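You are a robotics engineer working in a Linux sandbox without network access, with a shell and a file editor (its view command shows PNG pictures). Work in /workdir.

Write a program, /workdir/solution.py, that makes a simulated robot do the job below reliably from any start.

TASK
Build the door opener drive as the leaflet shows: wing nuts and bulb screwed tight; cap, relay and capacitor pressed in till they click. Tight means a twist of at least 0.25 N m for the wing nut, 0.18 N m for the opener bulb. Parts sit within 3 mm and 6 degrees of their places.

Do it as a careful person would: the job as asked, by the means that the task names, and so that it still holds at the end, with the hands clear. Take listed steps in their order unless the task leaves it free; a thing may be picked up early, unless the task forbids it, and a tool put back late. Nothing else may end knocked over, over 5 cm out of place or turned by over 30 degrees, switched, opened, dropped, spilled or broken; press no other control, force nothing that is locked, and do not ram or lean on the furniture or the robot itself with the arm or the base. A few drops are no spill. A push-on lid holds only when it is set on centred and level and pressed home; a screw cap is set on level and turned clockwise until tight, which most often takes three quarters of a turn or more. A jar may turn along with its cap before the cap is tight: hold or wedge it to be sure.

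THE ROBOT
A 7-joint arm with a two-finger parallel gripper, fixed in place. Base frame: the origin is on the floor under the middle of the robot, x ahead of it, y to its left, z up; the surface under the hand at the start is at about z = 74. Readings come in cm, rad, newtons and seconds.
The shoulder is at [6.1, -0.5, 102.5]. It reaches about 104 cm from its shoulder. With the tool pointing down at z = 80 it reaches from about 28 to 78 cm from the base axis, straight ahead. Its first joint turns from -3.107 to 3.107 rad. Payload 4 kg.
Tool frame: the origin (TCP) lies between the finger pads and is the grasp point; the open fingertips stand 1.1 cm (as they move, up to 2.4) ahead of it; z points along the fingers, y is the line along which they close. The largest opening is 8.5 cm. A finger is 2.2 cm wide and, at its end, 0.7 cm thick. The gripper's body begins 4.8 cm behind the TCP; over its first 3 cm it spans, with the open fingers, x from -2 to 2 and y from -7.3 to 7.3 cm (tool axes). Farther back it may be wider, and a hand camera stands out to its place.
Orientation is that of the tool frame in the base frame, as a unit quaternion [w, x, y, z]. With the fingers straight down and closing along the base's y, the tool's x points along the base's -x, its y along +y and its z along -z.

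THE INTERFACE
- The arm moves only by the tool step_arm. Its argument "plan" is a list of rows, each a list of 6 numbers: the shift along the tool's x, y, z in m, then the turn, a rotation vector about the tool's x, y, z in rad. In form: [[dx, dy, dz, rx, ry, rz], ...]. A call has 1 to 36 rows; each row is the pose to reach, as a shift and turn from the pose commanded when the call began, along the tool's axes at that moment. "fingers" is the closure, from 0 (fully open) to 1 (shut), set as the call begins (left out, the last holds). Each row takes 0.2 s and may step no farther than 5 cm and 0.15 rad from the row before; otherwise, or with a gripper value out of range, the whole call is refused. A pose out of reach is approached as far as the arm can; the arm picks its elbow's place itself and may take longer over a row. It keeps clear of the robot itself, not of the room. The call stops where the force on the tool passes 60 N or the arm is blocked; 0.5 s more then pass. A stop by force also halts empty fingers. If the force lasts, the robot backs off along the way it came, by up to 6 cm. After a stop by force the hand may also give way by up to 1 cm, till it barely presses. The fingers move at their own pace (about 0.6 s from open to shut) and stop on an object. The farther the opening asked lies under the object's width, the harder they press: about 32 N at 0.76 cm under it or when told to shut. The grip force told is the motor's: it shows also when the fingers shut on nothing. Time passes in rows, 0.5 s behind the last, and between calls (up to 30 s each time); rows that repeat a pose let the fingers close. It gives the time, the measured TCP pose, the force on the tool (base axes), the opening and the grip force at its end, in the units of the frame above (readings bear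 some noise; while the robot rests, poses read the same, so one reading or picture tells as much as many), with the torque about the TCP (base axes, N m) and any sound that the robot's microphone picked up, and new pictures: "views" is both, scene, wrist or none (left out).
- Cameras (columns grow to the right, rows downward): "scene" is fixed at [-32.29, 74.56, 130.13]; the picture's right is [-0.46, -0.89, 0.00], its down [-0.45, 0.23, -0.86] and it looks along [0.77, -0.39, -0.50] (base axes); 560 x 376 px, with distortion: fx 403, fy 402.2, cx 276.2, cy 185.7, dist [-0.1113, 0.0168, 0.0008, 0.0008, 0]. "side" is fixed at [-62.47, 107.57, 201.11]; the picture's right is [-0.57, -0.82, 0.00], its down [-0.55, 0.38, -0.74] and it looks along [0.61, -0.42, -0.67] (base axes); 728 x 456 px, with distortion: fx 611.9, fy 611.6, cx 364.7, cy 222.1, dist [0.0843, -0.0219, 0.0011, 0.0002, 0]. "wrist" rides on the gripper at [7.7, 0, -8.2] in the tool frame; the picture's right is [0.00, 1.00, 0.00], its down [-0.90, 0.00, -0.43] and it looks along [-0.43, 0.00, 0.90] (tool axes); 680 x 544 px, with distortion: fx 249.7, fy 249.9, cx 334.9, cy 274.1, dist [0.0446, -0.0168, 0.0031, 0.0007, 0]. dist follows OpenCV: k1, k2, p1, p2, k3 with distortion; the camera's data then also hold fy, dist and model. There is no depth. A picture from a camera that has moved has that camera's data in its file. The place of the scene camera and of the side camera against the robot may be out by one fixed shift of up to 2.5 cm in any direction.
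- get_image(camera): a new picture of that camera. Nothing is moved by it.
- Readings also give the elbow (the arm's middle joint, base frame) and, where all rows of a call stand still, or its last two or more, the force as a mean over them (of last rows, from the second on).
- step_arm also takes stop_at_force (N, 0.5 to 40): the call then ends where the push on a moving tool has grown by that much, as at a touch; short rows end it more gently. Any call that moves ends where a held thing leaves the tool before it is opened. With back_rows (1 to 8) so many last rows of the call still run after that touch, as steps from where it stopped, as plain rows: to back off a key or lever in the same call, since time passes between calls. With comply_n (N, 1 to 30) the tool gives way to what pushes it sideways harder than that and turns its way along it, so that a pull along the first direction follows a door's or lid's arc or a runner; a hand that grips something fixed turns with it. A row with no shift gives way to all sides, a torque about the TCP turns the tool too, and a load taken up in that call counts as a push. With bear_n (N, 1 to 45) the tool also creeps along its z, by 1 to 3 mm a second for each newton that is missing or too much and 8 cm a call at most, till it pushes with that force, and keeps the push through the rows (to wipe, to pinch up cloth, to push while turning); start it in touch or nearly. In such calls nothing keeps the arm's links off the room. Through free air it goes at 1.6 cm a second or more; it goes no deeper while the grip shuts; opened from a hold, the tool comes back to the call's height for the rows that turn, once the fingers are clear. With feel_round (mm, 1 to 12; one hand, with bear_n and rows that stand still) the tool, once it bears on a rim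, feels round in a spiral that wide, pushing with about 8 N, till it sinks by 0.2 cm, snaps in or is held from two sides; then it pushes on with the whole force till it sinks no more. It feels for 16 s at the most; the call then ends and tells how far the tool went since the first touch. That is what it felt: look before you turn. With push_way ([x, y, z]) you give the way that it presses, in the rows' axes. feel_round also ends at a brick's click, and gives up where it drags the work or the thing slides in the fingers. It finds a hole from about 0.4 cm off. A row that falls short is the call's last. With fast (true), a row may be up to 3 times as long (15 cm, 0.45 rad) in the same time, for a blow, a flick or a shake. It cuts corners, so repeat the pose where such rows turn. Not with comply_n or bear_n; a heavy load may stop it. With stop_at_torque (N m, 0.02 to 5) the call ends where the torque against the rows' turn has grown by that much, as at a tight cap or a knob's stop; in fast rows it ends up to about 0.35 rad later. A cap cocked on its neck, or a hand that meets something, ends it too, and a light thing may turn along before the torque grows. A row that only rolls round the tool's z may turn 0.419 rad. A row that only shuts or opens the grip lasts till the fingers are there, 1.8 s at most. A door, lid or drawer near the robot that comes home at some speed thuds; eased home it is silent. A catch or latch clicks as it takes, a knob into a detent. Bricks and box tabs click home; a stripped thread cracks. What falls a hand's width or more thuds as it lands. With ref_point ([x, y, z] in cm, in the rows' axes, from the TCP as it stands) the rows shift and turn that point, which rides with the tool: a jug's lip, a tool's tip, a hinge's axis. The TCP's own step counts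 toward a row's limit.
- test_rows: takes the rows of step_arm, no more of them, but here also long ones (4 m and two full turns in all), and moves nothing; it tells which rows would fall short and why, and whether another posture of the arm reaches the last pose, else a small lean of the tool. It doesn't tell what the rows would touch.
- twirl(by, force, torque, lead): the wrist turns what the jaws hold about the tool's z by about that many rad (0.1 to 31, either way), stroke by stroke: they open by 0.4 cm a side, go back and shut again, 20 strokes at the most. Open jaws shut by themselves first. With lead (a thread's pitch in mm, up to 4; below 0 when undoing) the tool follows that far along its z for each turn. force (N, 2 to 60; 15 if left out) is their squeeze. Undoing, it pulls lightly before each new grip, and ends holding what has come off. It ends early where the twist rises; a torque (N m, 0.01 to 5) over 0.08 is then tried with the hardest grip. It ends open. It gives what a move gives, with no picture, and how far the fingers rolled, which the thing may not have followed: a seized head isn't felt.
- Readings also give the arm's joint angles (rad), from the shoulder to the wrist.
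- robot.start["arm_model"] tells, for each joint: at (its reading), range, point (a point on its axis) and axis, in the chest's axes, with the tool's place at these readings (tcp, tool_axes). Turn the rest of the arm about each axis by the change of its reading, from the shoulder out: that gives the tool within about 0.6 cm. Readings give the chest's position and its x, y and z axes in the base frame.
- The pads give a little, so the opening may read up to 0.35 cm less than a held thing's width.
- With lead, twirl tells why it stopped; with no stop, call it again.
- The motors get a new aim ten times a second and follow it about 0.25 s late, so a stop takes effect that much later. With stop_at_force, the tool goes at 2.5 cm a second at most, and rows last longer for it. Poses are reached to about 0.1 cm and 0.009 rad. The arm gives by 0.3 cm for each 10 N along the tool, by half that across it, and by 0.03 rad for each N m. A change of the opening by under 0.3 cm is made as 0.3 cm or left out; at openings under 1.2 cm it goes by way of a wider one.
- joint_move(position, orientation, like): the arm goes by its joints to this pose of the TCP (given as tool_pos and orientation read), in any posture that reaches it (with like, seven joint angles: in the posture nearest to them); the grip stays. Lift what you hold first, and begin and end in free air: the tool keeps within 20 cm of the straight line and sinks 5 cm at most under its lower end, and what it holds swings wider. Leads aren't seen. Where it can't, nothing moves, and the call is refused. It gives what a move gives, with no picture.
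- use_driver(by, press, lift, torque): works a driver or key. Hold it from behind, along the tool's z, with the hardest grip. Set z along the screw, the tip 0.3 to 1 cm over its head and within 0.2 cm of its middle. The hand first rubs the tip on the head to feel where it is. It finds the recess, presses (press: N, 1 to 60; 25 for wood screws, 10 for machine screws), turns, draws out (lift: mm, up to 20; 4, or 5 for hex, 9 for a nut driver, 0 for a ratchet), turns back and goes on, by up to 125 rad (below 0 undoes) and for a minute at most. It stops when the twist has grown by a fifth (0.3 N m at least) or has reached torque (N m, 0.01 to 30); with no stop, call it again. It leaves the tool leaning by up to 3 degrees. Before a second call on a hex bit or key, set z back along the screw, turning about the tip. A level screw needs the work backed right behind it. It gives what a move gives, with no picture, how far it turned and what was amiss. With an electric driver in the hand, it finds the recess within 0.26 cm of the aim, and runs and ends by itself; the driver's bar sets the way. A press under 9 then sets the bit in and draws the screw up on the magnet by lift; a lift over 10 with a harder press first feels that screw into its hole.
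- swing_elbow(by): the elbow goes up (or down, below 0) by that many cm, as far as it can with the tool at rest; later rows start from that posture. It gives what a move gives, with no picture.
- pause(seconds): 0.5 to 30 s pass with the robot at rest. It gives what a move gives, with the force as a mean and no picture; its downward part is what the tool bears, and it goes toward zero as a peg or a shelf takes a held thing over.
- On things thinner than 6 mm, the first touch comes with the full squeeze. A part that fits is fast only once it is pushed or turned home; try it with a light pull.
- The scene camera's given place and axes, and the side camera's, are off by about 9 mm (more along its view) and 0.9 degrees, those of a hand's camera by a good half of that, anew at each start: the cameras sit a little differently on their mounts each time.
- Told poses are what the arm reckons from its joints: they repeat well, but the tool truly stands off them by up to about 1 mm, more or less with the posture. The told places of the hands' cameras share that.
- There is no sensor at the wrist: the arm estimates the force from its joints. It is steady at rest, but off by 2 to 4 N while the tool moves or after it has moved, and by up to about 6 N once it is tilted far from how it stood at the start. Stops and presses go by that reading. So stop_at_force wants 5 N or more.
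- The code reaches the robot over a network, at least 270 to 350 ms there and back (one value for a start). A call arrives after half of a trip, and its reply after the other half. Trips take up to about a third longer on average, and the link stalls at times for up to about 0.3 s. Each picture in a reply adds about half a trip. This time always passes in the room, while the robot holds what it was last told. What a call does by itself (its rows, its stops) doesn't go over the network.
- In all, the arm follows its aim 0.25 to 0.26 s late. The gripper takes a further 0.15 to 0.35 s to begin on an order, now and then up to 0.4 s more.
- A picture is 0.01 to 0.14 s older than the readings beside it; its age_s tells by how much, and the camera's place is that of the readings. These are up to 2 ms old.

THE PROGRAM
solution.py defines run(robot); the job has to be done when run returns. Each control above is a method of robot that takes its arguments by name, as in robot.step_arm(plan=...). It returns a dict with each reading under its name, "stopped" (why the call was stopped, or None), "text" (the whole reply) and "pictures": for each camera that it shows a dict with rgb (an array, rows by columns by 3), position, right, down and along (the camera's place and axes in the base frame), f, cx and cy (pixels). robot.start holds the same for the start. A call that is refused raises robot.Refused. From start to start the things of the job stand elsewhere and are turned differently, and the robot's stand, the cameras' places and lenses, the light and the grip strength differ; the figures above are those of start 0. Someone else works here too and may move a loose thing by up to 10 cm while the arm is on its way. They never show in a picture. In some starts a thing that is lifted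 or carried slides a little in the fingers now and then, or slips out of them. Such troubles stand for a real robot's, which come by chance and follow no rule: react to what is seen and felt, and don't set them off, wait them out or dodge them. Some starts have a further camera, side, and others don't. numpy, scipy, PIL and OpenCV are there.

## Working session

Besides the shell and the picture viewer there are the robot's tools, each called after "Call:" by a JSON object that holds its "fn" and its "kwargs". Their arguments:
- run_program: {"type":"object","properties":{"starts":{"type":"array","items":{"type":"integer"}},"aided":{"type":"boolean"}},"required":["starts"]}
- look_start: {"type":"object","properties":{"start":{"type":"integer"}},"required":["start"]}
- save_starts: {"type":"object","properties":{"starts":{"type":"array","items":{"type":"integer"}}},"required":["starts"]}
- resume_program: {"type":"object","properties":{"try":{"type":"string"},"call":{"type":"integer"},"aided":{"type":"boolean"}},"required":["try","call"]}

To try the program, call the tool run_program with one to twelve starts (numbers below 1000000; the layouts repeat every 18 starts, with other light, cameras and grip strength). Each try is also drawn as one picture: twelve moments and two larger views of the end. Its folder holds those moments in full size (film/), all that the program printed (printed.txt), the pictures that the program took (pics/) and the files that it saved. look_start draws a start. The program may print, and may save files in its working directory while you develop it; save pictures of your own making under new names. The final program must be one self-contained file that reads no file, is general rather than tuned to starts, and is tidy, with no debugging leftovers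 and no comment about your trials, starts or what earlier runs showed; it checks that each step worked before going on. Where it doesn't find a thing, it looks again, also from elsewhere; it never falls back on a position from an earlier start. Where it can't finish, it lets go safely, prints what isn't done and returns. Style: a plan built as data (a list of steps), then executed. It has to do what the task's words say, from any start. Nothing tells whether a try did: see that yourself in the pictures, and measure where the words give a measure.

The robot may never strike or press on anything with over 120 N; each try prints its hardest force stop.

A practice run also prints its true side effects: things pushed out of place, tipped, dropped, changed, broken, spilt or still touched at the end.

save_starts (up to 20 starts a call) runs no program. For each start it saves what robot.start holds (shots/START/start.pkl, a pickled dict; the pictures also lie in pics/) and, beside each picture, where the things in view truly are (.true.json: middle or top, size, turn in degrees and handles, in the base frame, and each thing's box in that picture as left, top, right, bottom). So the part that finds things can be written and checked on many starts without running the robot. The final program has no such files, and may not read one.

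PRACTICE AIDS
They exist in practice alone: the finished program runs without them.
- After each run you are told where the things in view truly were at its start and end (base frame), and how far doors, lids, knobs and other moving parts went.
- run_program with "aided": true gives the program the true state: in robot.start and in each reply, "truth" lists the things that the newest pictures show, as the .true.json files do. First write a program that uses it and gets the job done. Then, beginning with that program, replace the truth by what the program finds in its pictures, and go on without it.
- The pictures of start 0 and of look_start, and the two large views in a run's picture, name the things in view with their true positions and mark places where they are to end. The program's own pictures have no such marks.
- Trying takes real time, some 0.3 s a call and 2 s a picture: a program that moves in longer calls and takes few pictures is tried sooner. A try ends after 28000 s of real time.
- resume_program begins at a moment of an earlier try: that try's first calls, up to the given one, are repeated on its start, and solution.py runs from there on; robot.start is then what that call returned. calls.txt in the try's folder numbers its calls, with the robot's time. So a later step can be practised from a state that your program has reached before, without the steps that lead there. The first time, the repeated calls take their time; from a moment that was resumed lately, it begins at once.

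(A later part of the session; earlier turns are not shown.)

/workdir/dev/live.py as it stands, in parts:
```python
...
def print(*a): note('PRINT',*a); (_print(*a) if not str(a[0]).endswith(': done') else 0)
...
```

Call:
{"fn": "run_program", "kwargs": {"starts": [78,79,80,81]}}

```text
start 78: the program ran to its end; ended at 2064 s after 792 calls; force stops 0; side effects: none; picture: runs/053_start78/film.png
truly, at the start (base frame, cm): flanged bearing middle [20.4, 52.0, 75.0], turned 19.0 degrees; flanged bearing middle [23.1, 58.1, 75.0], turned -53.0 degrees; drive shaft middle [30.8, 66.1, 80.4], turned -45.0 degrees; nylon gear middle [47.1, 56.5, 75.6], turned 68.0 degrees; shaft spacer middle [29.1, 58.6, 74.6], turned -38.0 degrees; bearing bridge middle [17.3, 70.4, 75.3], turned 45.0 degrees; chain sprocket middle [60.0, 45.8, 74.8], turned 107.0 degrees; control board middle [77.7, 10.4, 74.8], turned -169.0 degrees; wing nut middle [81.6, 37.9, 75.0], turned -94.0 degrees; wing nut middle [57.4, 18.5, 75.0], turned -153.0 degrees; shaft cap middle [73.7, 0.1, 74.8], turned -36.0 degrees; motor capacitor middle [42.2, 18.2, 75.7], turned -159.0 degrees; motor relay middle [66.0, 37.4, 75.5], turned 103.0 degrees; opener bulb middle [60.8, 5.8, 75.9], turned -132.0 degrees; opener chassis middle [41.0, 41.0, 78.6], turned -45.0 degrees
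truly, at the end (base frame, cm): flanged bearing middle [38.7, 40.8, 75.8], turned -158.0 degrees; flanged bearing middle [38.7, 41.0, 82.4], turned -176.0 degrees; drive shaft middle [38.7, 40.9, 80.4], turned 85.0 degrees; nylon gear middle [38.7, 40.9, 78.5], turned -37.0 degrees; shaft spacer middle [38.7, 40.9, 80.7], turned -127.0 degrees; bearing bridge middle [38.7, 40.9, 82.2], turned -45.0 degrees; chain sprocket middle [38.7, 41.0, 84.3], turned 148.0 degrees; control board middle [45.7, 45.7, 77.9], turned -45.0 degrees; wing nut middle [42.8, 36.7, 83.6], turned -81.0 degrees; wing nut middle [34.6, 44.9, 83.6], turned -100.0 degrees; shaft cap middle [38.8, 41.0, 86.0], turned -178.0 degrees; motor capacitor middle [45.4, 29.3, 77.5], turned 7.0 degrees; motor relay middle [28.3, 45.5, 76.5], turned 135.0 degrees; opener bulb middle [52.6, 35.9, 79.4], turned 105.0 degrees; opener chassis middle [41.0, 41.0, 78.6], turned -45.0 degrees; leaflet middle [61.6, 68.9, 87.3], turned -55.0 degrees
lower bearing: done
shaft: the part has slipped out of the fingers
shaft: done
gear: done
spacer: done
bridge: done
left wing nut: the fingers closed to 0.00 cm instead of 0.39 cm
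left wing nut: done
right wing nut: the part has slipped out of the fingers
right wing nut: done
upper bearing: done
sprocket: done
cap: done
board: done
bulb: done
capacitor: done
relay: done

start 79: the program ran to its end; ended at 1563 s after 601 calls; force stops 0; side effects: none; picture: runs/053_start79/film.png
truly, at the start (base frame, cm): flanged bearing middle [34.2, 27.5, 75.0], turned -98.0 degrees; flanged bearing middle [33.4, 19.6, 75.0], turned -141.0 degrees; drive shaft middle [30.7, 66.1, 80.4], turned -45.0 degrees; nylon gear middle [17.1, 41.9, 75.6], turned -76.0 degrees; shaft spacer middle [29.9, 73.0, 74.6], turned 133.0 degrees; bearing bridge middle [17.3, 70.4, 75.3], turned 45.0 degrees; chain sprocket middle [43.2, 16.8, 74.8], turned 86.0 degrees; control board middle [57.4, 23.2, 74.8], turned 110.0 degrees; wing nut middle [72.3, 31.3, 75.0], turned 56.0 degrees; wing nut middle [47.5, 7.9, 75.0], turned 168.0 degrees; shaft cap middle [63.5, 17.2, 74.8], turned 54.0 degrees; motor capacitor middle [53.8, 3.4, 75.7], turned -85.0 degrees; motor relay middle [59.7, 11.3, 75.5], turned 167.0 degrees; opener bulb middle [83.2, 34.8, 75.9], turned -127.0 degrees; opener chassis middle [41.0, 41.0, 78.6], turned -45.0 degrees; leaflet middle [61.7, 60.1, 87.3], turned -34.0 degrees
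truly, at the end (base frame, cm): flanged bearing middle [38.7, 40.9, 82.4], turned -103.0 degrees; flanged bearing middle [38.7, 40.8, 75.8], turned -141.0 degrees; drive shaft middle [38.7, 40.9, 80.4], turned 139.0 degrees; nylon gear middle [38.7, 40.9, 78.5], turned -42.0 degrees; bearing bridge middle [38.7, 40.9, 82.2], turned -45.0 degrees; chain sprocket middle [38.7, 41.0, 84.3], turned 140.0 degrees; control board middle [45.6, 45.7, 77.9], turned -45.0 degrees; wing nut middle [42.8, 36.7, 83.6], turned -21.0 degrees; wing nut middle [34.6, 44.9, 83.6], turned -64.0 degrees; shaft cap middle [38.8, 40.9, 86.0], turned 137.0 degrees; motor capacitor middle [45.4, 29.3, 77.5], turned 1.0 degrees; motor relay middle [28.3, 45.5, 76.5], turned -45.0 degrees; opener bulb middle [52.5, 35.9, 79.4], turned 134.0 degrees; opener chassis middle [41.0, 41.0, 78.6], turned -45.0 degrees; leaflet middle [61.7, 60.1, 87.3], turned -34.0 degrees
lower bearing: done
shaft: done
gear: done
spacer: done
bridge: done
left wing nut: done
right wing nut: done
upper bearing: done
sprocket: done
cap: done
board: done
bulb: done
capacitor: done
relay: done

start 80: the program ran to its end; ended at 1509 s after 587 calls; force stops 0; side effects: none; picture: runs/053_start80/film.png
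truly, at the start (base frame, cm): flanged bearing middle [33.4, 71.9, 75.0], turned 180.0 degrees; flanged bearing middle [35.9, 19.8, 75.0], turned -16.0 degrees; drive shaft middle [30.7, 59.1, 80.4], turned -45.0 degrees; nylon gear middle [12.8, 38.2, 75.6], turned -90.0 degrees; shaft spacer middle [15.1, 51.4, 74.6], turned 9.0 degrees; bearing bridge middle [17.3, 63.3, 75.3], turned 45.0 degrees; chain sprocket middle [66.9, -12.2, 74.8], turned -152.0 degrees; control board middle [62.0, 4.0, 74.8], turned -58.0 degrees; wing nut middle [76.8, 29.6, 75.0], turned -103.0 degrees; wing nut middle [70.7, 0.8, 75.0], turned -135.0 degrees; shaft cap middle [64.2, 14.3, 74.8], turned -137.0 degrees; motor capacitor middle [57.6, 19.0, 75.7], turned 34.0 degrees; motor relay middle [64.9, 29.6, 75.5], turned -143.0 degrees; opener bulb middle [42.7, 9.1, 75.9], turned 142.0 degrees; opener chassis middle [41.0, 34.0, 78.6], turned -45.0 degrees; leaflet middle [58.9, 58.2, 87.3], turned -39.0 degrees
truly, at the end (base frame, cm): flanged bearing middle [38.7, 33.8, 82.4], turned -2.0 degrees; flanged bearing middle [38.6, 33.8, 75.8], turned -12.0 degrees; drive shaft middle [38.7, 33.7, 80.4], turned -45.0 degrees; nylon gear middle [38.7, 33.7, 78.5], turned -106.0 degrees; shaft spacer middle [38.7, 33.7, 80.7], turned 131.0 degrees; bearing bridge middle [38.7, 33.7, 82.2], turned -45.0 degrees; chain sprocket middle [38.8, 33.8, 84.3], turned 18.0 degrees; control board middle [45.7, 38.6, 77.9], turned -45.0 degrees; wing nut middle [42.8, 29.6, 83.6], turned 47.0 degrees; wing nut middle [34.6, 37.8, 83.6], turned 55.0 degrees; shaft cap middle [38.7, 33.8, 86.0], turned -82.0 degrees; motor capacitor middle [45.4, 22.2, 77.5], turned 27.0 degrees; motor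 relay middle [28.3, 38.5, 76.5], turned -45.0 degrees; opener bulb middle [52.5, 28.8, 79.4], turned 77.0 degrees; opener chassis middle [41.0, 34.0, 78.6], turned -45.0 degrees; leaflet middle [58.9, 58.2, 87.3], turned -39.0 degrees
lower bearing: done
shaft: done
gear: done
spacer: done
bridge: done
left wing nut: done
right wing nut: done
upper bearing: done
sprocket: done
cap: done
board: done
bulb: done
capacitor: done
relay: done

start 81: the program ran to its end; ended at 1611 s after 629 calls; force stops 0; side effects: none; picture: runs/053_start81/film.png
truly, at the start (base frame, cm): flanged bearing middle [17.3, 81.8, 75.0], turned 160.0 degrees; flanged bearing middle [2.8, 54.3, 75.0], turned 108.0 degrees; drive shaft middle [23.7, 66.1, 80.4], turned -45.0 degrees; nylon gear middle [10.9, 50.1, 75.6], turned -64.0 degrees; shaft spacer middle [18.8, 36.5, 74.6], turned 137.0 degrees; bearing bridge middle [10.3, 70.2, 75.3], turned 52.0 degrees; chain sprocket middle [51.6, 22.6, 74.8], turned -141.0 degrees; control board middle [81.4, 36.2, 74.8], turned 79.0 degrees; wing nut middle [59.2, -2.1, 75.0], turned 9.0 degrees; wing nut middle [44.0, 15.3, 75.0], turned 135.0 degrees; shaft cap middle [71.1, 9.1, 74.8], turned 132.0 degrees; motor capacitor middle [43.9, 6.4, 75.7], turned -44.0 degrees; motor relay middle [28.1, 25.8, 75.5], turned 86.0 degrees; opener bulb middle [45.7, 50.2, 75.9], turned -177.0 degrees; opener chassis middle [33.9, 41.0, 78.6], turned -45.0 degrees
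truly, at the end (base frame, cm): flanged bearing middle [31.7, 40.8, 82.4], turned -56.0 degrees; flanged bearing middle [31.6, 40.8, 75.8], turned -105.0 degrees; drive shaft middle [31.6, 40.8, 80.4], turned -48.0 degrees; nylon gear middle [31.6, 40.8, 78.5], turned 12.0 degrees; shaft spacer middle [31.6, 40.8, 80.7], turned 132.0 degrees; bearing bridge middle [31.7, 40.8, 82.2], turned -45.0 degrees; chain sprocket middle [31.7, 40.9, 84.3], turned 74.0 degrees; control board middle [38.6, 45.7, 77.9], turned -45.0 degrees; wing nut middle [35.7, 36.7, 83.6], turned 116.0 degrees; wing nut middle [27.5, 44.9, 83.6], turned -104.0 degrees; shaft cap middle [31.7, 40.9, 86.0], turned -176.0 degrees; motor capacitor middle [38.3, 29.3, 77.5], turned 0.0 degrees; motor relay middle [21.2, 45.5, 76.5], turned -135.0 degrees; opener bulb middle [45.5, 35.9, 79.4], turned 94.0 degrees; opener chassis middle [34.0, 41.0, 78.6], turned -45.0 degrees; leaflet middle [51.8, 70.6, 87.3], turned -46.0 degrees
lower bearing: done
shaft: done
gear: done
spacer: done
bridge: done
left wing nut: done
right wing nut: done
upper bearing: done
sprocket: done
cap: the fingers closed to 0.00 cm instead of 1.76 cm
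cap: done
board: done
bulb: done
capacitor: done
relay: done
```

```bash
cd /workdir; python - <<'E'
import cv2,glob,numpy as np
fs=sorted(glob.glob('runs/053_start79/pics/*_wrist.png')); print(len(fs),[f[-13:-10] for f in fs[26:46]])
ims=[cv2.putText(cv2.resize(cv2.imread(f)[120:440,175:495],(300,300)),f[-13:-10],(3,18),0,0.6,(0,255,255),2) for f in fs[30:42]]
cv2.imwrite('pics/a.png',np.vstack([np.hstack(ims[k:k+4]) for k in (0,4,8)]))
E
```

```text
110 ['118', '121', '126', '135', '142', '146', '149', '152', '156', '160', '169', '175', '178', '181', '185', '188', '192', '202', '207', '211']
```

View /workdir/pics/a.png

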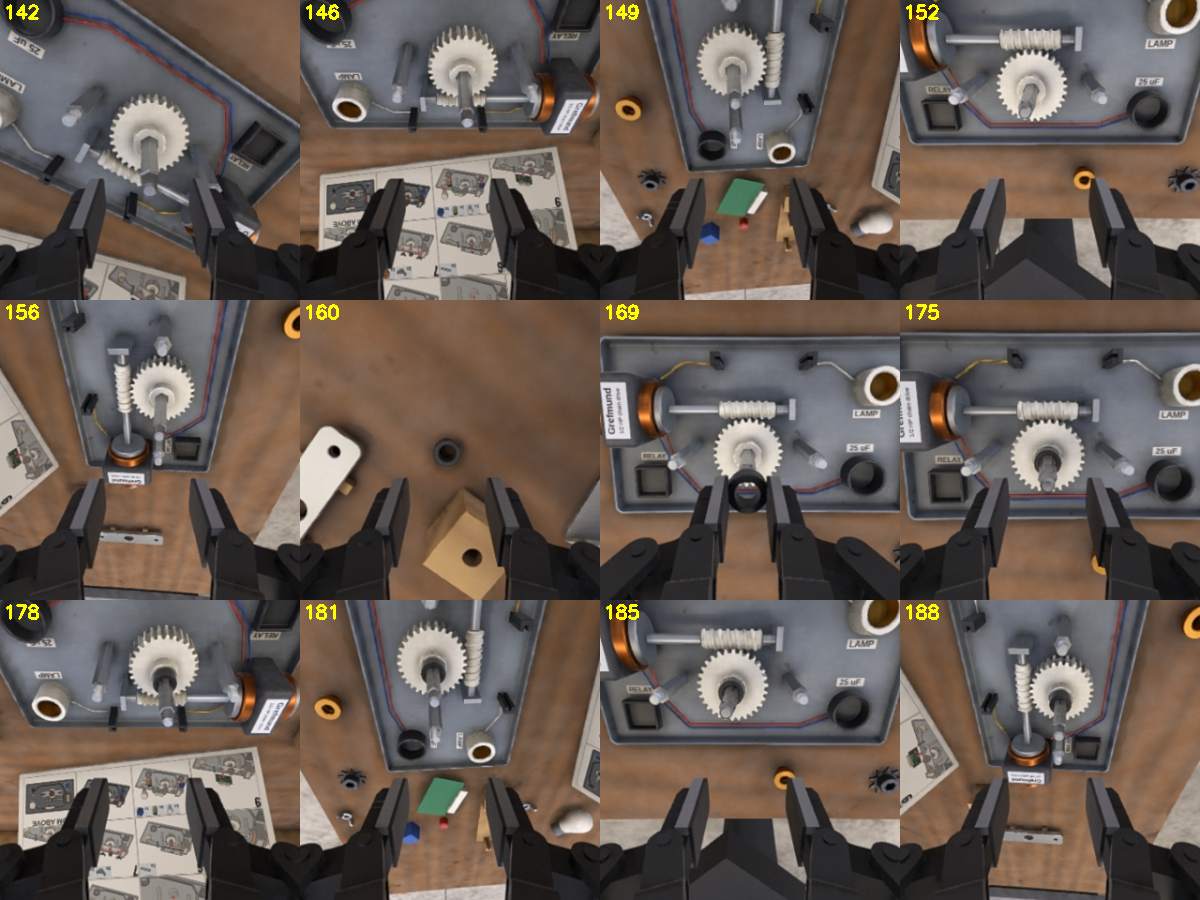

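Call:
{"fn": "run_program", "kwargs": {"starts": [82,83,84,85]}}

```text
start 82: the program ran to its end; ended at 1439 s after 553 calls; force stops 0; side effects: none; picture: runs/054_start82/film.png
truly, at the start (base frame, cm): flanged bearing middle [16.9, 61.0, 75.0], turned 29.0 degrees; flanged bearing middle [7.5, 62.8, 75.0], turned 162.0 degrees; drive shaft middle [30.7, 66.1, 80.4], turned -45.0 degrees; nylon gear middle [34.1, 77.5, 75.6], turned -94.0 degrees; shaft spacer middle [14.0, 55.9, 74.6], turned 121.0 degrees; bearing bridge middle [17.3, 70.4, 75.3], turned 45.0 degrees; chain sprocket middle [54.8, 48.3, 74.8], turned -162.0 degrees; control board middle [74.6, 17.2, 78.1], turned 114.0 degrees; wing nut middle [63.4, 36.9, 75.0], turned -51.0 degrees; wing nut middle [59.2, 5.3, 75.0], turned -161.0 degrees; shaft cap middle [56.2, 28.0, 74.8], turned 142.0 degrees; motor capacitor middle [39.3, 19.4, 75.7], turned 45.0 degrees; motor relay middle [69.3, 9.5, 75.5], turned -67.0 degrees; opener bulb middle [72.2, 33.8, 75.9], turned 86.0 degrees
truly, at the end (base frame, cm): flanged bearing middle [38.7, 40.8, 75.8], turned -153.0 degrees; flanged bearing middle [38.7, 40.9, 82.4], turned -157.0 degrees; drive shaft middle [38.7, 40.9, 80.4], turned 146.0 degrees; nylon gear middle [38.7, 40.8, 78.5], turned -99.0 degrees; shaft spacer middle [38.7, 40.9, 80.7], turned -22.0 degrees; bearing bridge middle [38.7, 40.9, 82.2], turned -45.0 degrees; chain sprocket middle [38.8, 40.9, 84.3], turned -33.0 degrees; control board middle [45.6, 45.7, 77.9], turned -45.0 degrees; wing nut middle [42.8, 36.7, 83.6], turned 73.0 degrees; wing nut middle [34.6, 44.9, 83.6], turned -62.0 degrees; shaft cap middle [38.7, 40.9, 86.0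], turned 37.0 degrees; motor capacitor middle [45.4, 29.3, 77.5], turned -25.0 degrees; motor relay middle [28.3, 45.6, 76.5], turned 45.0 degrees; opener bulb middle [52.5, 35.9, 79.4], turned 88.0 degrees; opener chassis middle [41.0, 41.0, 78.6], turned -45.0 degrees
lower bearing: done
shaft: done
gear: done
spacer: done
bridge: done
left wing nut: done
right wing nut: done
upper bearing: done
sprocket: done
cap: done
board: done
bulb: done
capacitor: done
relay: done

start 83: the program ran to its end; ended at 1644 s after 651 calls; force stops 0; side effects: none; picture: runs/054_start83/film.png
truly, at the start (base frame, cm): flanged bearing middle [10.2, 41.9, 75.0], turned 28.0 degrees; flanged bearing middle [18.4, 72.4, 75.0], turned -76.0 degrees; drive shaft middle [34.3, 62.6, 80.4], turned -45.0 degrees; nylon gear middle [18.4, 51.8, 75.6], turned -8.0 degrees; shaft spacer middle [26.5, 32.3, 74.6], turned 143.0 degrees; bearing bridge middle [20.8, 66.8, 75.3], turned 45.0 degrees; chain sprocket middle [59.3, 5.9, 74.8], turned 66.0 degrees; control board middle [68.4, 15.1, 74.8], turned -60.0 degrees; wing nut middle [61.4, 21.2, 75.0], turned -124.0 degrees; wing nut middle [45.5, 12.6, 75.0], turned 122.0 degrees; shaft cap middle [68.1, -0.6, 74.8], turned -9.0 degrees; motor capacitor middle [55.3, 13.1, 75.7], turned 39.0 degrees; motor relay middle [87.2, 26.4, 75.5], turned -127.0 degrees; opener bulb middle [73.8, 27.2, 75.9], turned 108.0 degrees; opener chassis middle [44.5, 37.5, 78.6], turned -45.0 degrees
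truly, at the end (base frame, cm): flanged bearing middle [42.2, 37.3, 75.8], turned -154.0 degrees; flanged bearing middle [42.2, 37.4, 82.4], turned 42.0 degrees; drive shaft middle [42.2, 37.3, 80.4], turned -45.0 degrees; nylon gear middle [42.2, 37.3, 78.5], turned 14.0 degrees; shaft spacer middle [42.2, 37.3, 80.7], turned -131.0 degrees; bearing bridge middle [42.2, 37.4, 82.2], turned 135.0 degrees; chain sprocket middle [42.2, 37.5, 84.3], turned 135.0 degrees; control board middle [49.2, 42.1, 77.9], turned -45.0 degrees; wing nut middle [46.3, 33.2, 83.6], turned 43.0 degrees; wing nut middle [38.1, 41.4, 83.6], turned -51.0 degrees; shaft cap middle [42.3, 37.4, 86.0], turned -155.0 degrees; motor capacitor middle [48.9, 25.8, 77.5], turned -56.0 degrees; motor relay middle [31.8, 42.0, 76.5], turned -134.0 degrees; opener bulb middle [56.0, 32.3, 79.4], turned -132.0 degrees; opener chassis middle [44.5, 37.5, 78.6], turned -45.0 degrees; leaflet middle [66.5, 57.6, 87.3], turned -44.0 degrees
lower bearing: done
shaft: done
gear: done
spacer: the fingers closed to 0.00 cm instead of 2.20 cm
spacer: done
bridge: done
left wing nut: done
right wing nut: done
upper bearing: done
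sprocket: done
cap: done
board: done
bulb: done
capacitor: done
relay: done

start 84: the program ran to its end; ended at 1637 s after 628 calls; force stops 0; side effects: none; picture: runs/054_start84/film.png
truly, at the start (base frame, cm): flanged bearing middle [39.5, 60.8, 75.0], turned -174.0 degrees; flanged bearing middle [24.1, 57.3, 75.0], turned -178.0 degrees; drive shaft middle [30.8, 59.0, 80.4], turned -45.0 degrees; nylon gear middle [28.4, 23.3, 75.6], turned -85.0 degrees; shaft spacer middle [5.2, 47.9, 74.6], turned -64.0 degrees; bearing bridge middle [17.3, 63.3, 75.3], turned 45.0 degrees; chain sprocket middle [53.4, 46.2, 74.8], turned -171.0 degrees; control board middle [61.8, 28.2, 74.9], turned 46.0 degrees; wing nut middle [58.1, 12.0, 75.0], turned 135.0 degrees; wing nut middle [68.4, 6.5, 75.0], turned -48.0 degrees; shaft cap middle [81.9, 1.1, 74.8], turned -69.0 degrees; motor capacitor middle [79.4, 14.9, 75.7], turned -6.0 degrees; motor relay middle [43.4, 7.9, 75.5], turned -10.0 degrees; opener bulb middle [53.8, 2.7, 75.9], turned 48.0 degrees; opener chassis middle [41.0, 33.9, 78.6], turned -45.0 degrees
truly, at the end (base frame, cm): flanged bearing middle [38.7, 33.8, 82.4], turned 132.0 degrees; flanged bearing middle [38.7, 33.7, 75.8], turned 90.0 degrees; drive shaft middle [38.7, 33.7, 80.4], turned -163.0 degrees; nylon gear middle [38.7, 33.7, 78.5], turned -161.0 degrees; shaft spacer middle [38.7, 33.7, 80.7], turned 79.0 degrees; bearing bridge middle [38.7, 33.7, 82.2], turned 135.0 degrees; chain sprocket middle [38.7, 33.7, 84.3], turned -103.0 degrees; control board middle [45.7, 38.6, 77.9], turned -44.0 degrees; wing nut middle [34.6, 37.8, 83.6], turned -18.0 degrees; wing nut middle [42.8,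 29.6, 83.6], turned 105.0 degrees; shaft cap middle [38.7, 33.8, 86.0], turned -18.0 degrees; motor capacitor middle [45.4, 22.2, 77.5], turned -22.0 degrees; motor relay middle [28.3, 38.5, 76.5], turned 136.0 degrees; opener bulb middle [52.5, 28.8, 79.4], turned 80.0 degrees; opener chassis middle [41.0, 34.0, 78.6], turned -45.0 degrees
lower bearing: done
shaft: done
gear: done
spacer: done
bridge: done
left wing nut: done
right wing nut: done
upper bearing: done
sprocket: done
cap: done
board: done
bulb: done
capacitor: done
relay: the fingers closed to 0.00 cm instead of 2.78 cm
relay: done

start 85: the program ran to its end; ended at 1675 s after 646 calls; force stops 0; side effects: none; picture: runs/054_start85/film.png
truly, at the start (base frame, cm): flanged bearing middle [27.0, 78.1, 75.0], turned 62.0 degrees; flanged bearing middle [17.5, 34.2, 75.0], turned -172.0 degrees; drive shaft middle [23.7, 66.1, 80.4], turned -45.0 degrees; nylon gear middle [-0.3, 46.0, 75.6], turned 111.0 degrees; shaft spacer middle [11.4, 42.1, 74.6], turned -90.0 degrees; bearing bridge middle [10.2, 70.4, 75.3], turned 45.0 degrees; chain sprocket middle [54.3, 15.7, 74.8], turned -53.0 degrees; control board middle [70.6, 7.1, 74.8], turned -32.0 degrees; wing nut middle [63.3, 18.6, 75.0], turned -54.0 degrees; wing nut middle [48.3, 12.1, 75.0], turned 164.0 degrees; shaft cap middle [22.0, 30.0, 74.8], turned -105.0 degrees; motor capacitor middle [53.2, 6.3, 75.7], turned -138.0 degrees; motor relay middle [48.7, 1.3, 75.5], turned -52.0 degrees; opener bulb middle [67.7, 29.9, 75.9], turned 8.0 degrees
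truly, at the end (base frame, cm): flanged bearing middle [31.7, 40.9, 82.4], turned 88.0 degrees; flanged bearing middle [31.6, 40.9, 75.8], turned 70.0 degrees; drive shaft middle [31.7, 40.9, 80.4], turned -43.0 degrees; nylon gear middle [31.7, 40.9, 78.5], turned -162.0 degrees; shaft spacer middle [31.6, 40.9, 80.7], turned -124.0 degrees; bearing bridge middle [31.6, 40.9, 82.2], turned -45.0 degrees; chain sprocket middle [31.7, 41.0, 84.3], turned 140.0 degrees; control board middle [38.5, 45.7, 77.9], turned -45.0 degrees; wing nut middle [35.7, 36.7, 83.6], turned 57.0 degrees; wing nut middle [27.5, 44.9, 83.6], turned -2.0 degrees; shaft cap middle [31.7, 41.0, 86.0], turned -22.0 degrees; motor capacitor middle [38.3, 29.3, 77.5], turned -96.0 degrees; motor relay middle [21.2, 45.6, 76.5], turned -45.0 degrees; opener bulb middle [45.5, 35.9, 79.4], turned 92.0 degrees; opener chassis middle [33.9, 41.0, 78.6], turned -45.0 degrees; leaflet middle [58.2, 62.6, 87.3], turned -54.0 degrees
lower bearing: done
shaft: done
gear: done
spacer: done
bridge: the part has slipped out of the fingers
bridge: done
left wing nut: done
right wing nut: done
upper bearing: done
sprocket: done
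cap: done
board: done
bulb: done
capacitor: the part has slipped out of the fingers
capacitor: done
relay: done
```

Call:
{"fn": "run_program", "kwargs": {"starts": [86,87,88,89]}}

```text
start 86: the program ran to its end; ended at 1604 s after 649 calls; force stops 1, the hardest at 60 N; side effects: none; picture: runs/055_start86/film.png
truly, at the start (base frame, cm): flanged bearing middle [35.4, 20.4, 75.0], turned -66.0 degrees; flanged bearing middle [24.7, 44.4, 75.0], turned -108.0 degrees; drive shaft middle [37.8, 59.1, 80.4], turned -45.0 degrees; nylon gear middle [33.1, 51.6, 75.6], turned 125.0 degrees; shaft spacer middle [37.9, 66.5, 74.6], turned 121.0 degrees; bearing bridge middle [24.4, 63.3, 75.3], turned 45.0 degrees; chain sprocket middle [38.3, 14.5, 74.8], turned 159.0 degrees; control board middle [80.9, 19.0, 74.9], turned -62.0 degrees; wing nut middle [72.0, -5.4, 75.0], turned 31.0 degrees; wing nut middle [64.1, 16.0, 75.0], turned -46.0 degrees; shaft cap middle [47.4, 13.3, 74.8], turned 149.0 degrees; motor capacitor middle [65.2, 9.1, 75.7], turned -124.0 degrees; motor relay middle [73.3, 11.1, 75.5], turned 170.0 degrees; opener bulb middle [87.2, 0.9, 75.9], turned 104.0 degrees; opener chassis middle [48.1, 34.0, 78.6], turned -45.0 degrees
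truly, at the end (base frame, cm): flanged bearing middle [45.7, 33.7, 75.8], turned 109.0 degrees; flanged bearing middle [45.8, 33.7, 82.4], turned 93.0 degrees; drive shaft middle [45.7, 33.7, 80.4], turned 77.0 degrees; nylon gear middle [45.7, 33.7, 78.5], turned -164.0 degrees; shaft spacer middle [45.7, 33.7, 80.7], turned 106.0 degrees; bearing bridge middle [45.7, 33.7, 82.2], turned -45.0 degrees; chain sprocket middle [45.9, 33.8, 84.3], turned 18.0 degrees; control board middle [52.7, 38.6, 77.9], turned -45.0 degrees; wing nut middle [49.8, 29.7, 83.6], turned -31.0 degrees; wing nut middle [41.6, 37.9, 83.6], turned 91.0 degrees; shaft cap middle [45.8, 33.8, 86.0], turned 20.0 degrees; motor capacitor middle [52.5, 22.3, 77.5], turned 0.0 degrees; motor relay middle [73.3, 11.1, 75.5], turned 170.0 degrees; opener bulb middle [59.6, 28.8, 79.4], turned 108.0 degrees; opener chassis middle [48.1, 34.0, 78.6], turned -45.0 degrees; leaflet middle [65.9, 57.5, 87.3], turned -63.0 degrees
lower bearing: done
shaft: done
gear: done
spacer: done
bridge: done
left wing nut: done
right wing nut: done
upper bearing: done
sprocket: done
cap: done
board: done
bulb: done
capacitor: the capacitor has not clicked
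capacitor: the capacitor has not clicked
capacitor: the capacitor has not clicked
capacitor: the capacitor has not clicked
capacitor: the capacitor has not clicked
capacitor: the capacitor has not clicked
capacitor: the capacitor has not clicked
capacitor: the capacitor has not clicked
capacitor: the capacitor has not clicked
Stopped, since the capacitor has failed 9 times. Not done: capacitor, relay.

start 87: the program ran to its end; ended at 1416 s after 557 calls; force stops 0; side effects: none; picture: runs/055_start87/film.png
truly, at the start (base frame, cm): flanged bearing middle [25.8, 35.6, 75.0], turned -32.0 degrees; flanged bearing middle [12.8, 49.5, 75.0], turned -82.0 degrees; drive shaft middle [27.2, 69.7, 80.4], turned -45.0 degrees; nylon gear middle [10.3, 58.2, 75.6], turned -8.0 degrees; shaft spacer middle [3.2, 63.9, 74.6], turned 151.0 degrees; bearing bridge middle [13.8, 73.9, 75.3], turned 45.0 degrees; chain sprocket middle [59.7, 42.8, 74.8], turned -29.0 degrees; control board middle [73.3, 27.2, 75.1], turned 31.0 degrees; wing nut middle [39.8, 22.5, 75.0], turned 75.0 degrees; wing nut middle [46.3, 23.9, 75.0], turned -42.0 degrees; shaft cap middle [60.3, 7.1, 74.8], turned 179.0 degrees; motor capacitor middle [58.8, 15.3, 75.7], turned 138.0 degrees; motor relay middle [40.7, 15.5, 75.5], turned -30.0 degrees; opener bulb middle [41.6, 60.5, 75.9], turned 97.0 degrees; opener chassis middle [37.5, 44.6, 78.6], turned -45.0 degrees
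truly, at the end (base frame, cm): flanged bearing middle [35.2, 44.3, 75.8], turned -134.0 degrees; flanged bearing middle [35.1, 44.4, 82.4], turned -108.0 degrees; drive shaft middle [35.1, 44.4, 80.4], turned -44.0 degrees; nylon gear middle [35.2, 44.4, 78.5], turned -164.0 degrees; shaft spacer middle [35.2, 44.4, 80.7], turned -44.0 degrees; bearing bridge middle [35.1, 44.4, 82.2], turned -45.0 degrees; chain sprocket middle [35.1, 44.5, 84.3], turned 136.0 degrees; control board middle [42.1, 49.2, 77.9], turned -45.0 degrees; wing nut middle [31.0, 48.4, 83.6], turned -63.0 degrees; wing nut middle [39.2, 40.2, 83.6], turned 59.0 degrees; shaft cap middle [35.1, 44.4, 86.0], turned 79.0 degrees; motor capacitor middle [41.8, 32.8, 77.5], turned 0.0 degrees; motor relay middle [24.7, 49.1, 76.5], turned -45.0 degrees; opener bulb middle [49.0, 39.4, 79.4], turned -115.0 degrees; opener chassis middle [37.5, 44.6, 78.6], turned -45.0 degrees
lower bearing: done
shaft: done
gear: done
spacer: done
bridge: done
left wing nut: done
right wing nut: done
upper bearing: done
sprocket: done
cap: done
board: done
bulb: done
capacitor: done
relay: done

start 88: the program ran to its end; ended at 1552 s after 576 calls; force stops 0; side effects: none; picture: runs/055_start88/film.png
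truly, at the start (base frame, cm): flanged bearing middle [13.8, 46.6, 75.0], turned 129.0 degrees; flanged bearing middle [-0.3, 52.7, 75.0], turned 160.0 degrees; drive shaft middle [27.2, 62.6, 80.4], turned -45.0 degrees; nylon gear middle [19.9, 30.5, 75.6], turned -53.0 degrees; shaft spacer middle [21.0, 49.8, 74.6], turned 11.0 degrees; bearing bridge middle [13.8, 66.8, 75.3], turned 45.0 degrees; chain sprocket middle [68.3, 8.9, 74.8], turned -131.0 degrees; control board middle [54.2, 40.1, 75.2], turned -28.0 degrees; wing nut middle [51.4, 7.5, 75.0], turned -133.0 degrees; wing nut middle [36.0, 16.9, 75.0], turned 68.0 degrees; shaft cap middle [58.2, 18.3, 74.8], turned 53.0 degrees; motor capacitor middle [56.4, 28.0, 75.7], turned 37.0 degrees; motor relay middle [57.0, -0.1, 75.5], turned 9.0 degrees; opener bulb middle [47.5, 16.1, 75.9], turned 138.0 degrees; opener chassis middle [37.5, 37.5, 78.6], turned -45.0 degrees
truly, at the end (base frame, cm): flanged bearing middle [35.2, 37.4, 75.8], turned 46.0 degrees; flanged bearing middle [35.2, 37.4, 82.4], turned -135.0 degrees; drive shaft middle [35.2, 37.4, 80.4], turned 18.0 degrees; nylon gear middle [35.2, 37.4, 78.5], turned -42.0 degrees; shaft spacer middle [35.2, 37.4, 80.7], turned 152.0 degrees; bearing bridge middle [35.2, 37.3, 82.2], turned 135.0 degrees; chain sprocket middle [35.3, 37.4, 84.3], turned 23.0 degrees; control board middle [42.2, 42.2, 77.9], turned -45.0 degrees; wing nut middle [39.3, 33.2, 83.6], turned 164.0 degrees; wing nut middle [31.1, 41.4, 83.6], turned -106.0 degrees; shaft cap middle [35.3, 37.4, 86.0], turned 165.0 degrees; motor capacitor middle [41.9, 25.8, 77.5], turned 8.0 degrees; motor relay middle [24.8, 42.0, 76.5], turned 136.0 degrees; opener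 bulb middle [49.0, 32.4, 79.4], turned 98.0 degrees; opener chassis middle [37.5, 37.5, 78.6], turned -45.0 degrees; leaflet middle [56.1, 62.7, 87.3], turned -42.0 degrees
lower bearing: done
shaft: done
gear: done
spacer: done
bridge: done
left wing nut: done
right wing nut: done
upper bearing: done
sprocket: done
cap: done
board: done
bulb: done
capacitor: done
relay: done

start 89: the program ran to its end; ended at 1766 s after 698 calls; force stops 0; side effects: none; picture: runs/055_start89/film.png
truly, at the start (base frame, cm): flanged bearing middle [17.2, 57.8, 75.0], turned -169.0 degrees; flanged bearing middle [24.9, 56.7, 75.0], turned -62.0 degrees; drive shaft middle [30.7, 66.1, 80.4], turned -45.0 degrees; nylon gear middle [39.2, 78.0, 75.6], turned -162.0 degrees; shaft spacer middle [6.5, 66.2, 74.6], turned -171.0 degrees; bearing bridge middle [17.3, 70.4, 75.3], turned 45.0 degrees; chain sprocket middle [58.6, -0.7, 74.8], turned -130.0 degrees; control board middle [65.4, 14.2, 74.8], turned 45.0 degrees; wing nut middle [59.8, 46.8, 75.0], turned -83.0 degrees; wing nut middle [35.8, 25.3, 75.0], turned 82.0 degrees; shaft cap middle [43.6, 19.0, 74.8], turned 179.0 degrees; motor capacitor middle [76.1, 36.3, 75.7], turned -56.0 degrees; motor relay middle [45.5, 13.6, 75.5], turned -162.0 degrees; opener bulb middle [71.5, 8.2, 75.9], turned -165.0 degrees; opener chassis middle [41.0, 41.0, 78.6], turned -45.0 degrees
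truly, at the end (base frame, cm): flanged bearing middle [38.6, 40.9, 75.8], turned 27.0 degrees; flanged bearing middle [38.7, 40.9, 82.4], turned -104.0 degrees; drive shaft middle [38.7, 40.9, 80.4], turned 136.0 degrees; nylon gear middle [38.7, 40.9, 78.5], turned -44.0 degrees; shaft spacer middle [38.7, 40.9, 80.7], turned -160.0 degrees; bearing bridge middle [38.7, 40.9, 82.2], turned -45.0 degrees; chain sprocket middle [38.8, 41.0, 84.3], turned 16.0 degrees; control board middle [45.6, 45.7, 77.9], turned -45.0 degrees; wing nut middle [42.8, 36.7, 83.6], turned 62.0 degrees; wing nut middle [34.6, 44.9, 83.6], turned 4.0 degrees; shaft cap middle [38.7, 40.9, 86.0], turned 122.0 degrees; motor capacitor middle [45.4, 29.3, 77.5], turned -59.0 degrees; motor relay middle [28.3, 45.6, 76.5], turned -45.0 degrees; opener bulb middle [52.5, 35.9, 79.4], turned 112.0 degrees; opener chassis middle [41.0, 41.0, 78.6], turned -45.0 degrees; leaflet middle [63.9, 63.7, 87.3], turned -41.0 degrees
lower bearing: done
shaft: done
gear: done
spacer: done
bridge: done
left wing nut: done
right wing nut: done
upper bearing: done
sprocket: done
cap: done
board: done
bulb: done
capacitor: the part has slipped out of the fingers
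capacitor: done
relay: the relay is not where it was thought to be
relay: done
```

```bash
cd /workdir; md5sum solution.py; sed -n '555,650p' runs/055_start86/calls.txt | tr '\n' ';' | cut -c1-3000; echo; ls runs/055_start86/pics | grep wrist.png | tail -24 | tr '\n' ' '; cat runs/055_start86/printed.txt | tail -5
```

```text
5e94c3146073366878d4d3a898a23f28  solution.py
555 1442.5 s joint_move;556 1445.5 s joint_move;557 1448.5 s joint_move;558 1449.9 s step_arm;559 1450.9 s step_arm;560 1452.6 s step_arm;561 1456.5 s step_arm;562 1458.0 s step_arm;563 1459.4 s step_arm;564 1461.4 s step_arm;565 1462.4 s step_arm;566 1464.4 s step_arm;567 1468.1 s joint_move;568 1469.0 s step_arm;569 1470.5 s step_arm;570 1474.0 s step_arm;571 1476.0 s step_arm;572 1477.3 s step_arm;573 1478.3 s step_arm;574 1480.0 s step_arm;575 1481.0 s step_arm;576 1482.6 s step_arm;577 1483.6 s step_arm;578 1485.0 s step_arm;579 1488.6 s step_arm;580 1490.6 s step_arm;581 1492.0 s step_arm;582 1493.0 s step_arm;583 1494.6 s step_arm;584 1495.6 s step_arm;585 1497.6 s step_arm;586 1498.6 s step_arm;587 1500.0 s step_arm;588 1503.6 s step_arm;589 1505.6 s step_arm;590 1507.2 s step_arm;591 1508.2 s step_arm;592 1509.9 s step_arm;593 1510.9 s step_arm;594 1512.7 s step_arm;595 1513.7 s step_arm;596 1515.1 s step_arm;597 1518.9 s step_arm;598 1520.9 s step_arm;599 1522.5 s step_arm;600 1523.5 s step_arm;601 1525.1 s step_arm;602 1526.1 s step_arm;603 1528.0 s step_arm;604 1529.0 s step_arm;605 1530.4 s step_arm;606 1534.0 s step_arm;607 1536.0 s step_arm;608 1537.4 s step_arm;609 1538.4 s step_arm;610 1540.0 s step_arm;611 1541.0 s step_arm;612 1543.3 s step_arm;613 1544.4 s step_arm;614 1545.8 s step_arm;615 1549.5 s step_arm;616 1551.6 s step_arm;617 1553.2 s step_arm;618 1554.2 s step_arm;619 1555.8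 s step_arm;620 1556.8 s step_arm;621 1558.5 s step_arm;622 1559.5 s step_arm;623 1560.9 s step_arm;624 1564.5 s step_arm;625 1566.7 s step_arm;626 1568.3 s step_arm;627 1569.3 s step_arm;628 1570.9 s step_arm;629 1571.9 s step_arm;630 1573.6 s step_arm;631 1574.6 s step_arm;632 1576.0 s step_arm;633 1579.6 s step_arm;634 1581.7 s step_arm;635 1583.2 s step_arm;636 1584.2 s step_arm;637 1585.8 s step_arm;638 1586.9 s step_arm;639 1588.5 s step_arm;640 1589.6 s step_arm;641 1591.0 s step_arm;642 1594.7 s step_arm;643 1596.7 s step_arm;644 1598.2 s step_arm;645 1599.3 s step_arm;646 1600.8 s step_arm;647 1601.8 s step_arm;648 1604.2 s step_arm;

496_wrist.png 501_wrist.png 517_wrist.png 520_wrist.png 523_wrist.png 530_wrist.png 539_wrist.png 544_wrist.png 584_wrist.png 588_wrist.png 591_wrist.png 595_wrist.png 602_wrist.png 615_wrist.png 621_wrist.png 630_wrist.png 639_wrist.png 648_wrist.png 657_wrist.png 666_wrist.png 676_wrist.png 685_wrist.png 694_wrist.png 703_wrist.png capacitor: the capacitor has not clicked
capacitor: the capacitor has not clicked
capacitor: the capacitor has not clicked
capacitor: the capacitor has not clicked
Stopped, since the capacitor has failed 9 times. Not done: capacitor, relay.
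```

View /workdir/runs/055_start86/film.png

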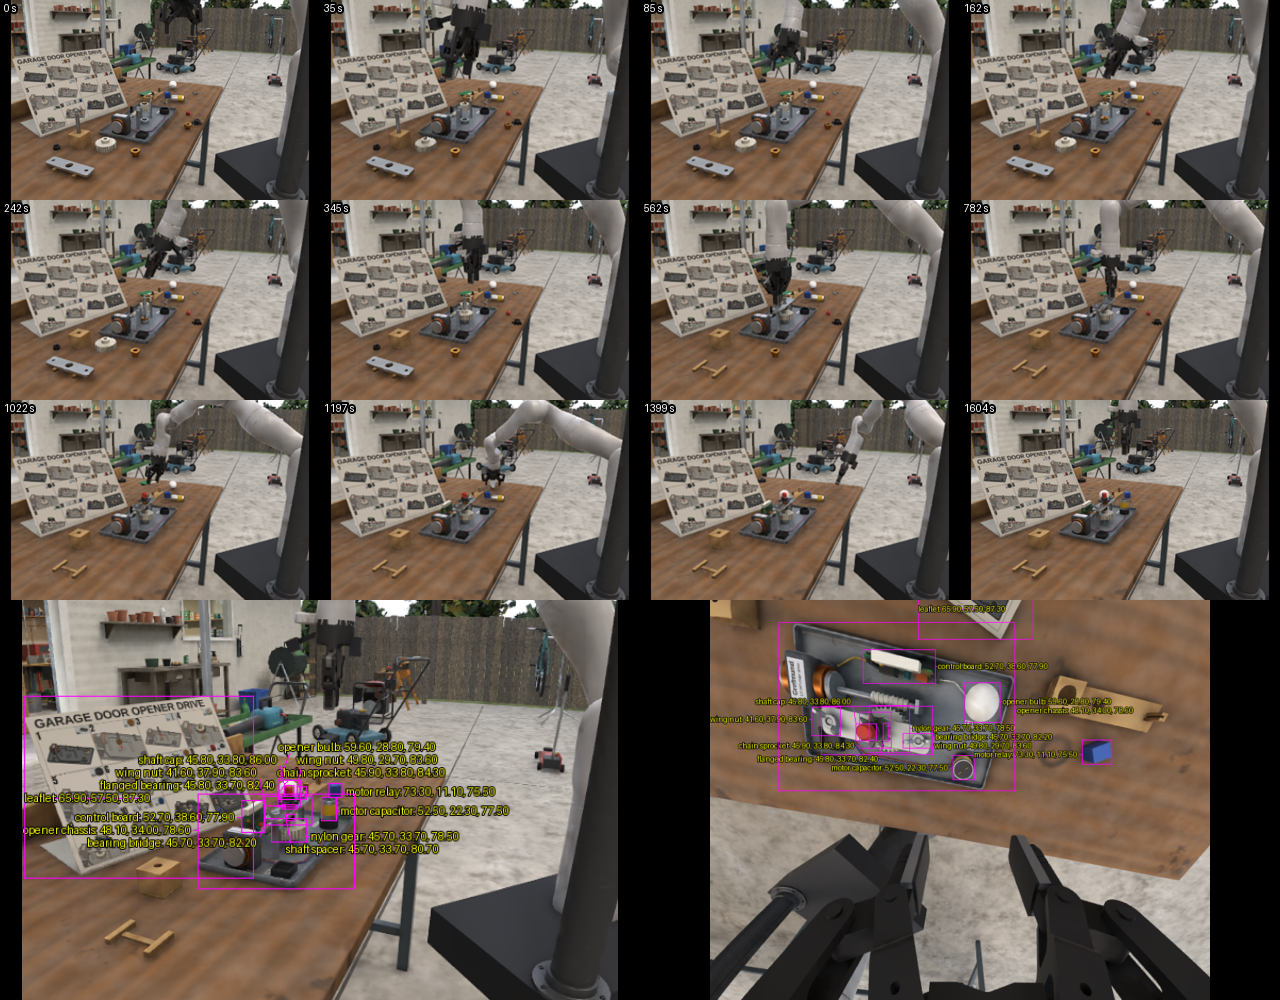

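```bash
cd /workdir; cp solution.py dev/final_051.py; cat > solution.py <<'E'
def run(robot):
    print(robot.start["text"][:1200])
E
sed -n '530,566p' runs/055_start86/calls.txt | tr '\n' ';'; python - <<'E'
import cv2,glob,numpy as np
fs=[f'runs/055_start86/pics/{n}_wrist.png' for n in (584,588,591,595,602,615,621,630)]
ims=[cv2.putText(cv2.resize(cv2.imread(f)[120:480,155:515],(320,320)),f[-13:-10],(3,18),0,0.6,(0,255,255),2) for f in fs]
cv2.imwrite('pics/a.png',np.vstack([np.hstack(ims[k:k+4]) for k in (0,4)]))
E
```

```text
530 1378.5 s step_arm;531 1380.0 s step_arm;532 1386.6 s joint_move;533 1387.6 s step_arm;534 1388.6 s step_arm;535 1393.6 s joint_move;536 1394.6 s step_arm;537 1395.6 s step_arm;538 1399.0 s joint_move;539 1400.0 s step_arm;540 1401.0 s step_arm;541 1410.0 s step_arm;542 1411.5 s step_arm;543 1414.3 s joint_move;544 1417.1 s joint_move;545 1421.7 s joint_move;546 1422.7 s step_arm;547 1423.6 s step_arm;548 1425.9 s step_arm;549 1426.9 s step_arm;550 1430.5 s step_arm;551 1432.6 s step_arm;552 1434.4 s step_arm;553 1436.2 s step_arm;554 1439.6 s joint_move;555 1442.5 s joint_move;556 1445.5 s joint_move;557 1448.5 s joint_move;558 1449.9 s step_arm;559 1450.9 s step_arm;560 1452.6 s step_arm;561 1456.5 s step_arm;562 1458.0 s step_arm;563 1459.4 s step_arm;564 1461.4 s step_arm;565 1462.4 s step_arm;566 1464.4 s step_arm;
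```

Call:
{"fn": "resume_program", "kwargs": {"try": "055_start86", "call": 561, "aided": true}}

```text
start 86: the program ran to its end; ended at 1457 s after 0 calls; force stops 0; side effects: do capacitor is still touched; picture: runs/056_start86/film.png
truly, at the start (base frame, cm): flanged bearing middle [35.4, 20.4, 75.0], turned -66.0 degrees; flanged bearing middle [24.7, 44.4, 75.0], turned -108.0 degrees; drive shaft middle [37.8, 59.1, 80.4], turned -45.0 degrees; nylon gear middle [33.1, 51.6, 75.6], turned 125.0 degrees; shaft spacer middle [37.9, 66.5, 74.6], turned 121.0 degrees; bearing bridge middle [24.4, 63.3, 75.3], turned 45.0 degrees; chain sprocket middle [38.3, 14.5, 74.8], turned 159.0 degrees; control board middle [80.9, 19.0, 74.9], turned -62.0 degrees; wing nut middle [72.0, -5.4, 75.0], turned 31.0 degrees; wing nut middle [64.1, 16.0, 75.0], turned -46.0 degrees; shaft cap middle [47.4, 13.3, 74.8], turned 149.0 degrees; motor capacitor middle [65.2, 9.1, 75.7], turned -124.0 degrees; motor relay middle [73.3, 11.1, 75.5], turned 170.0 degrees; opener bulb middle [87.2, 0.9, 75.9], turned 104.0 degrees; opener chassis middle [48.1, 34.0, 78.6], turned -45.0 degrees
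truly, at the end (base frame, cm): flanged bearing middle [45.7, 33.7, 75.8], turned 109.0 degrees; flanged bearing middle [45.8, 33.7, 82.4], turned 93.0 degrees; drive shaft middle [45.7, 33.7, 80.4], turned 77.0 degrees; nylon gear middle [45.7, 33.7, 78.5], turned -164.0 degrees; shaft spacer middle [45.7, 33.7, 80.7], turned 106.0 degrees; bearing bridge middle [45.7, 33.7, 82.2], turned -45.0 degrees; chain sprocket middle [45.9, 33.8, 84.3], turned 18.0 degrees; control board middle [52.7, 38.6, 77.9], turned -45.0 degrees; wing nut middle [49.8, 29.7, 83.6], turned -31.0 degrees; wing nut middle [41.6, 37.9, 83.6], turned 90.0 degrees; shaft cap middle [45.8, 33.8, 86.0], turned 20.0 degrees; motor capacitor middle [52.5, 22.2, 77.6], turned 0.0 degrees; motor relay middle [73.3, 11.1, 75.5], turned 170.0 degrees; opener bulb middle [59.6, 28.8, 79.4], turned 108.0 degrees; opener chassis middle [48.1, 34.0, 78.6], turned -45.0 degrees; leaflet middle [65.9, 57.5, 87.3], turned -63.0 degrees
clock: 1456.4
tool_pos: [53.07, 22.22, 80.19]
orientation: [-0.001, 0.967, 0.002, -0.255]
contact_force: [-0.7, 0.1, 2.7]
torque: [0.09, -0.2, -0.03]
width: 3.4
finger_force: 30.7
joint angles: [0.33, 1.122, -0.03, 0.901, -0.145, 1.609, -0.314]
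elbow: [41.99, 11.69, 120.81]
joints allow a turn about the tool's z of: [3.142, -3.84]
chest position: [-0.0, 0.02, 102.46]
chest axes: [[1.0, 0.0, 0.0], [0.0, 1.0, 0.0], [0.0, 0.0, 1.0]]
stopped in row 14: the force on the tool changed by as much as was asked; the commanded pose now lies on the row's line, as far along as the tool got
```

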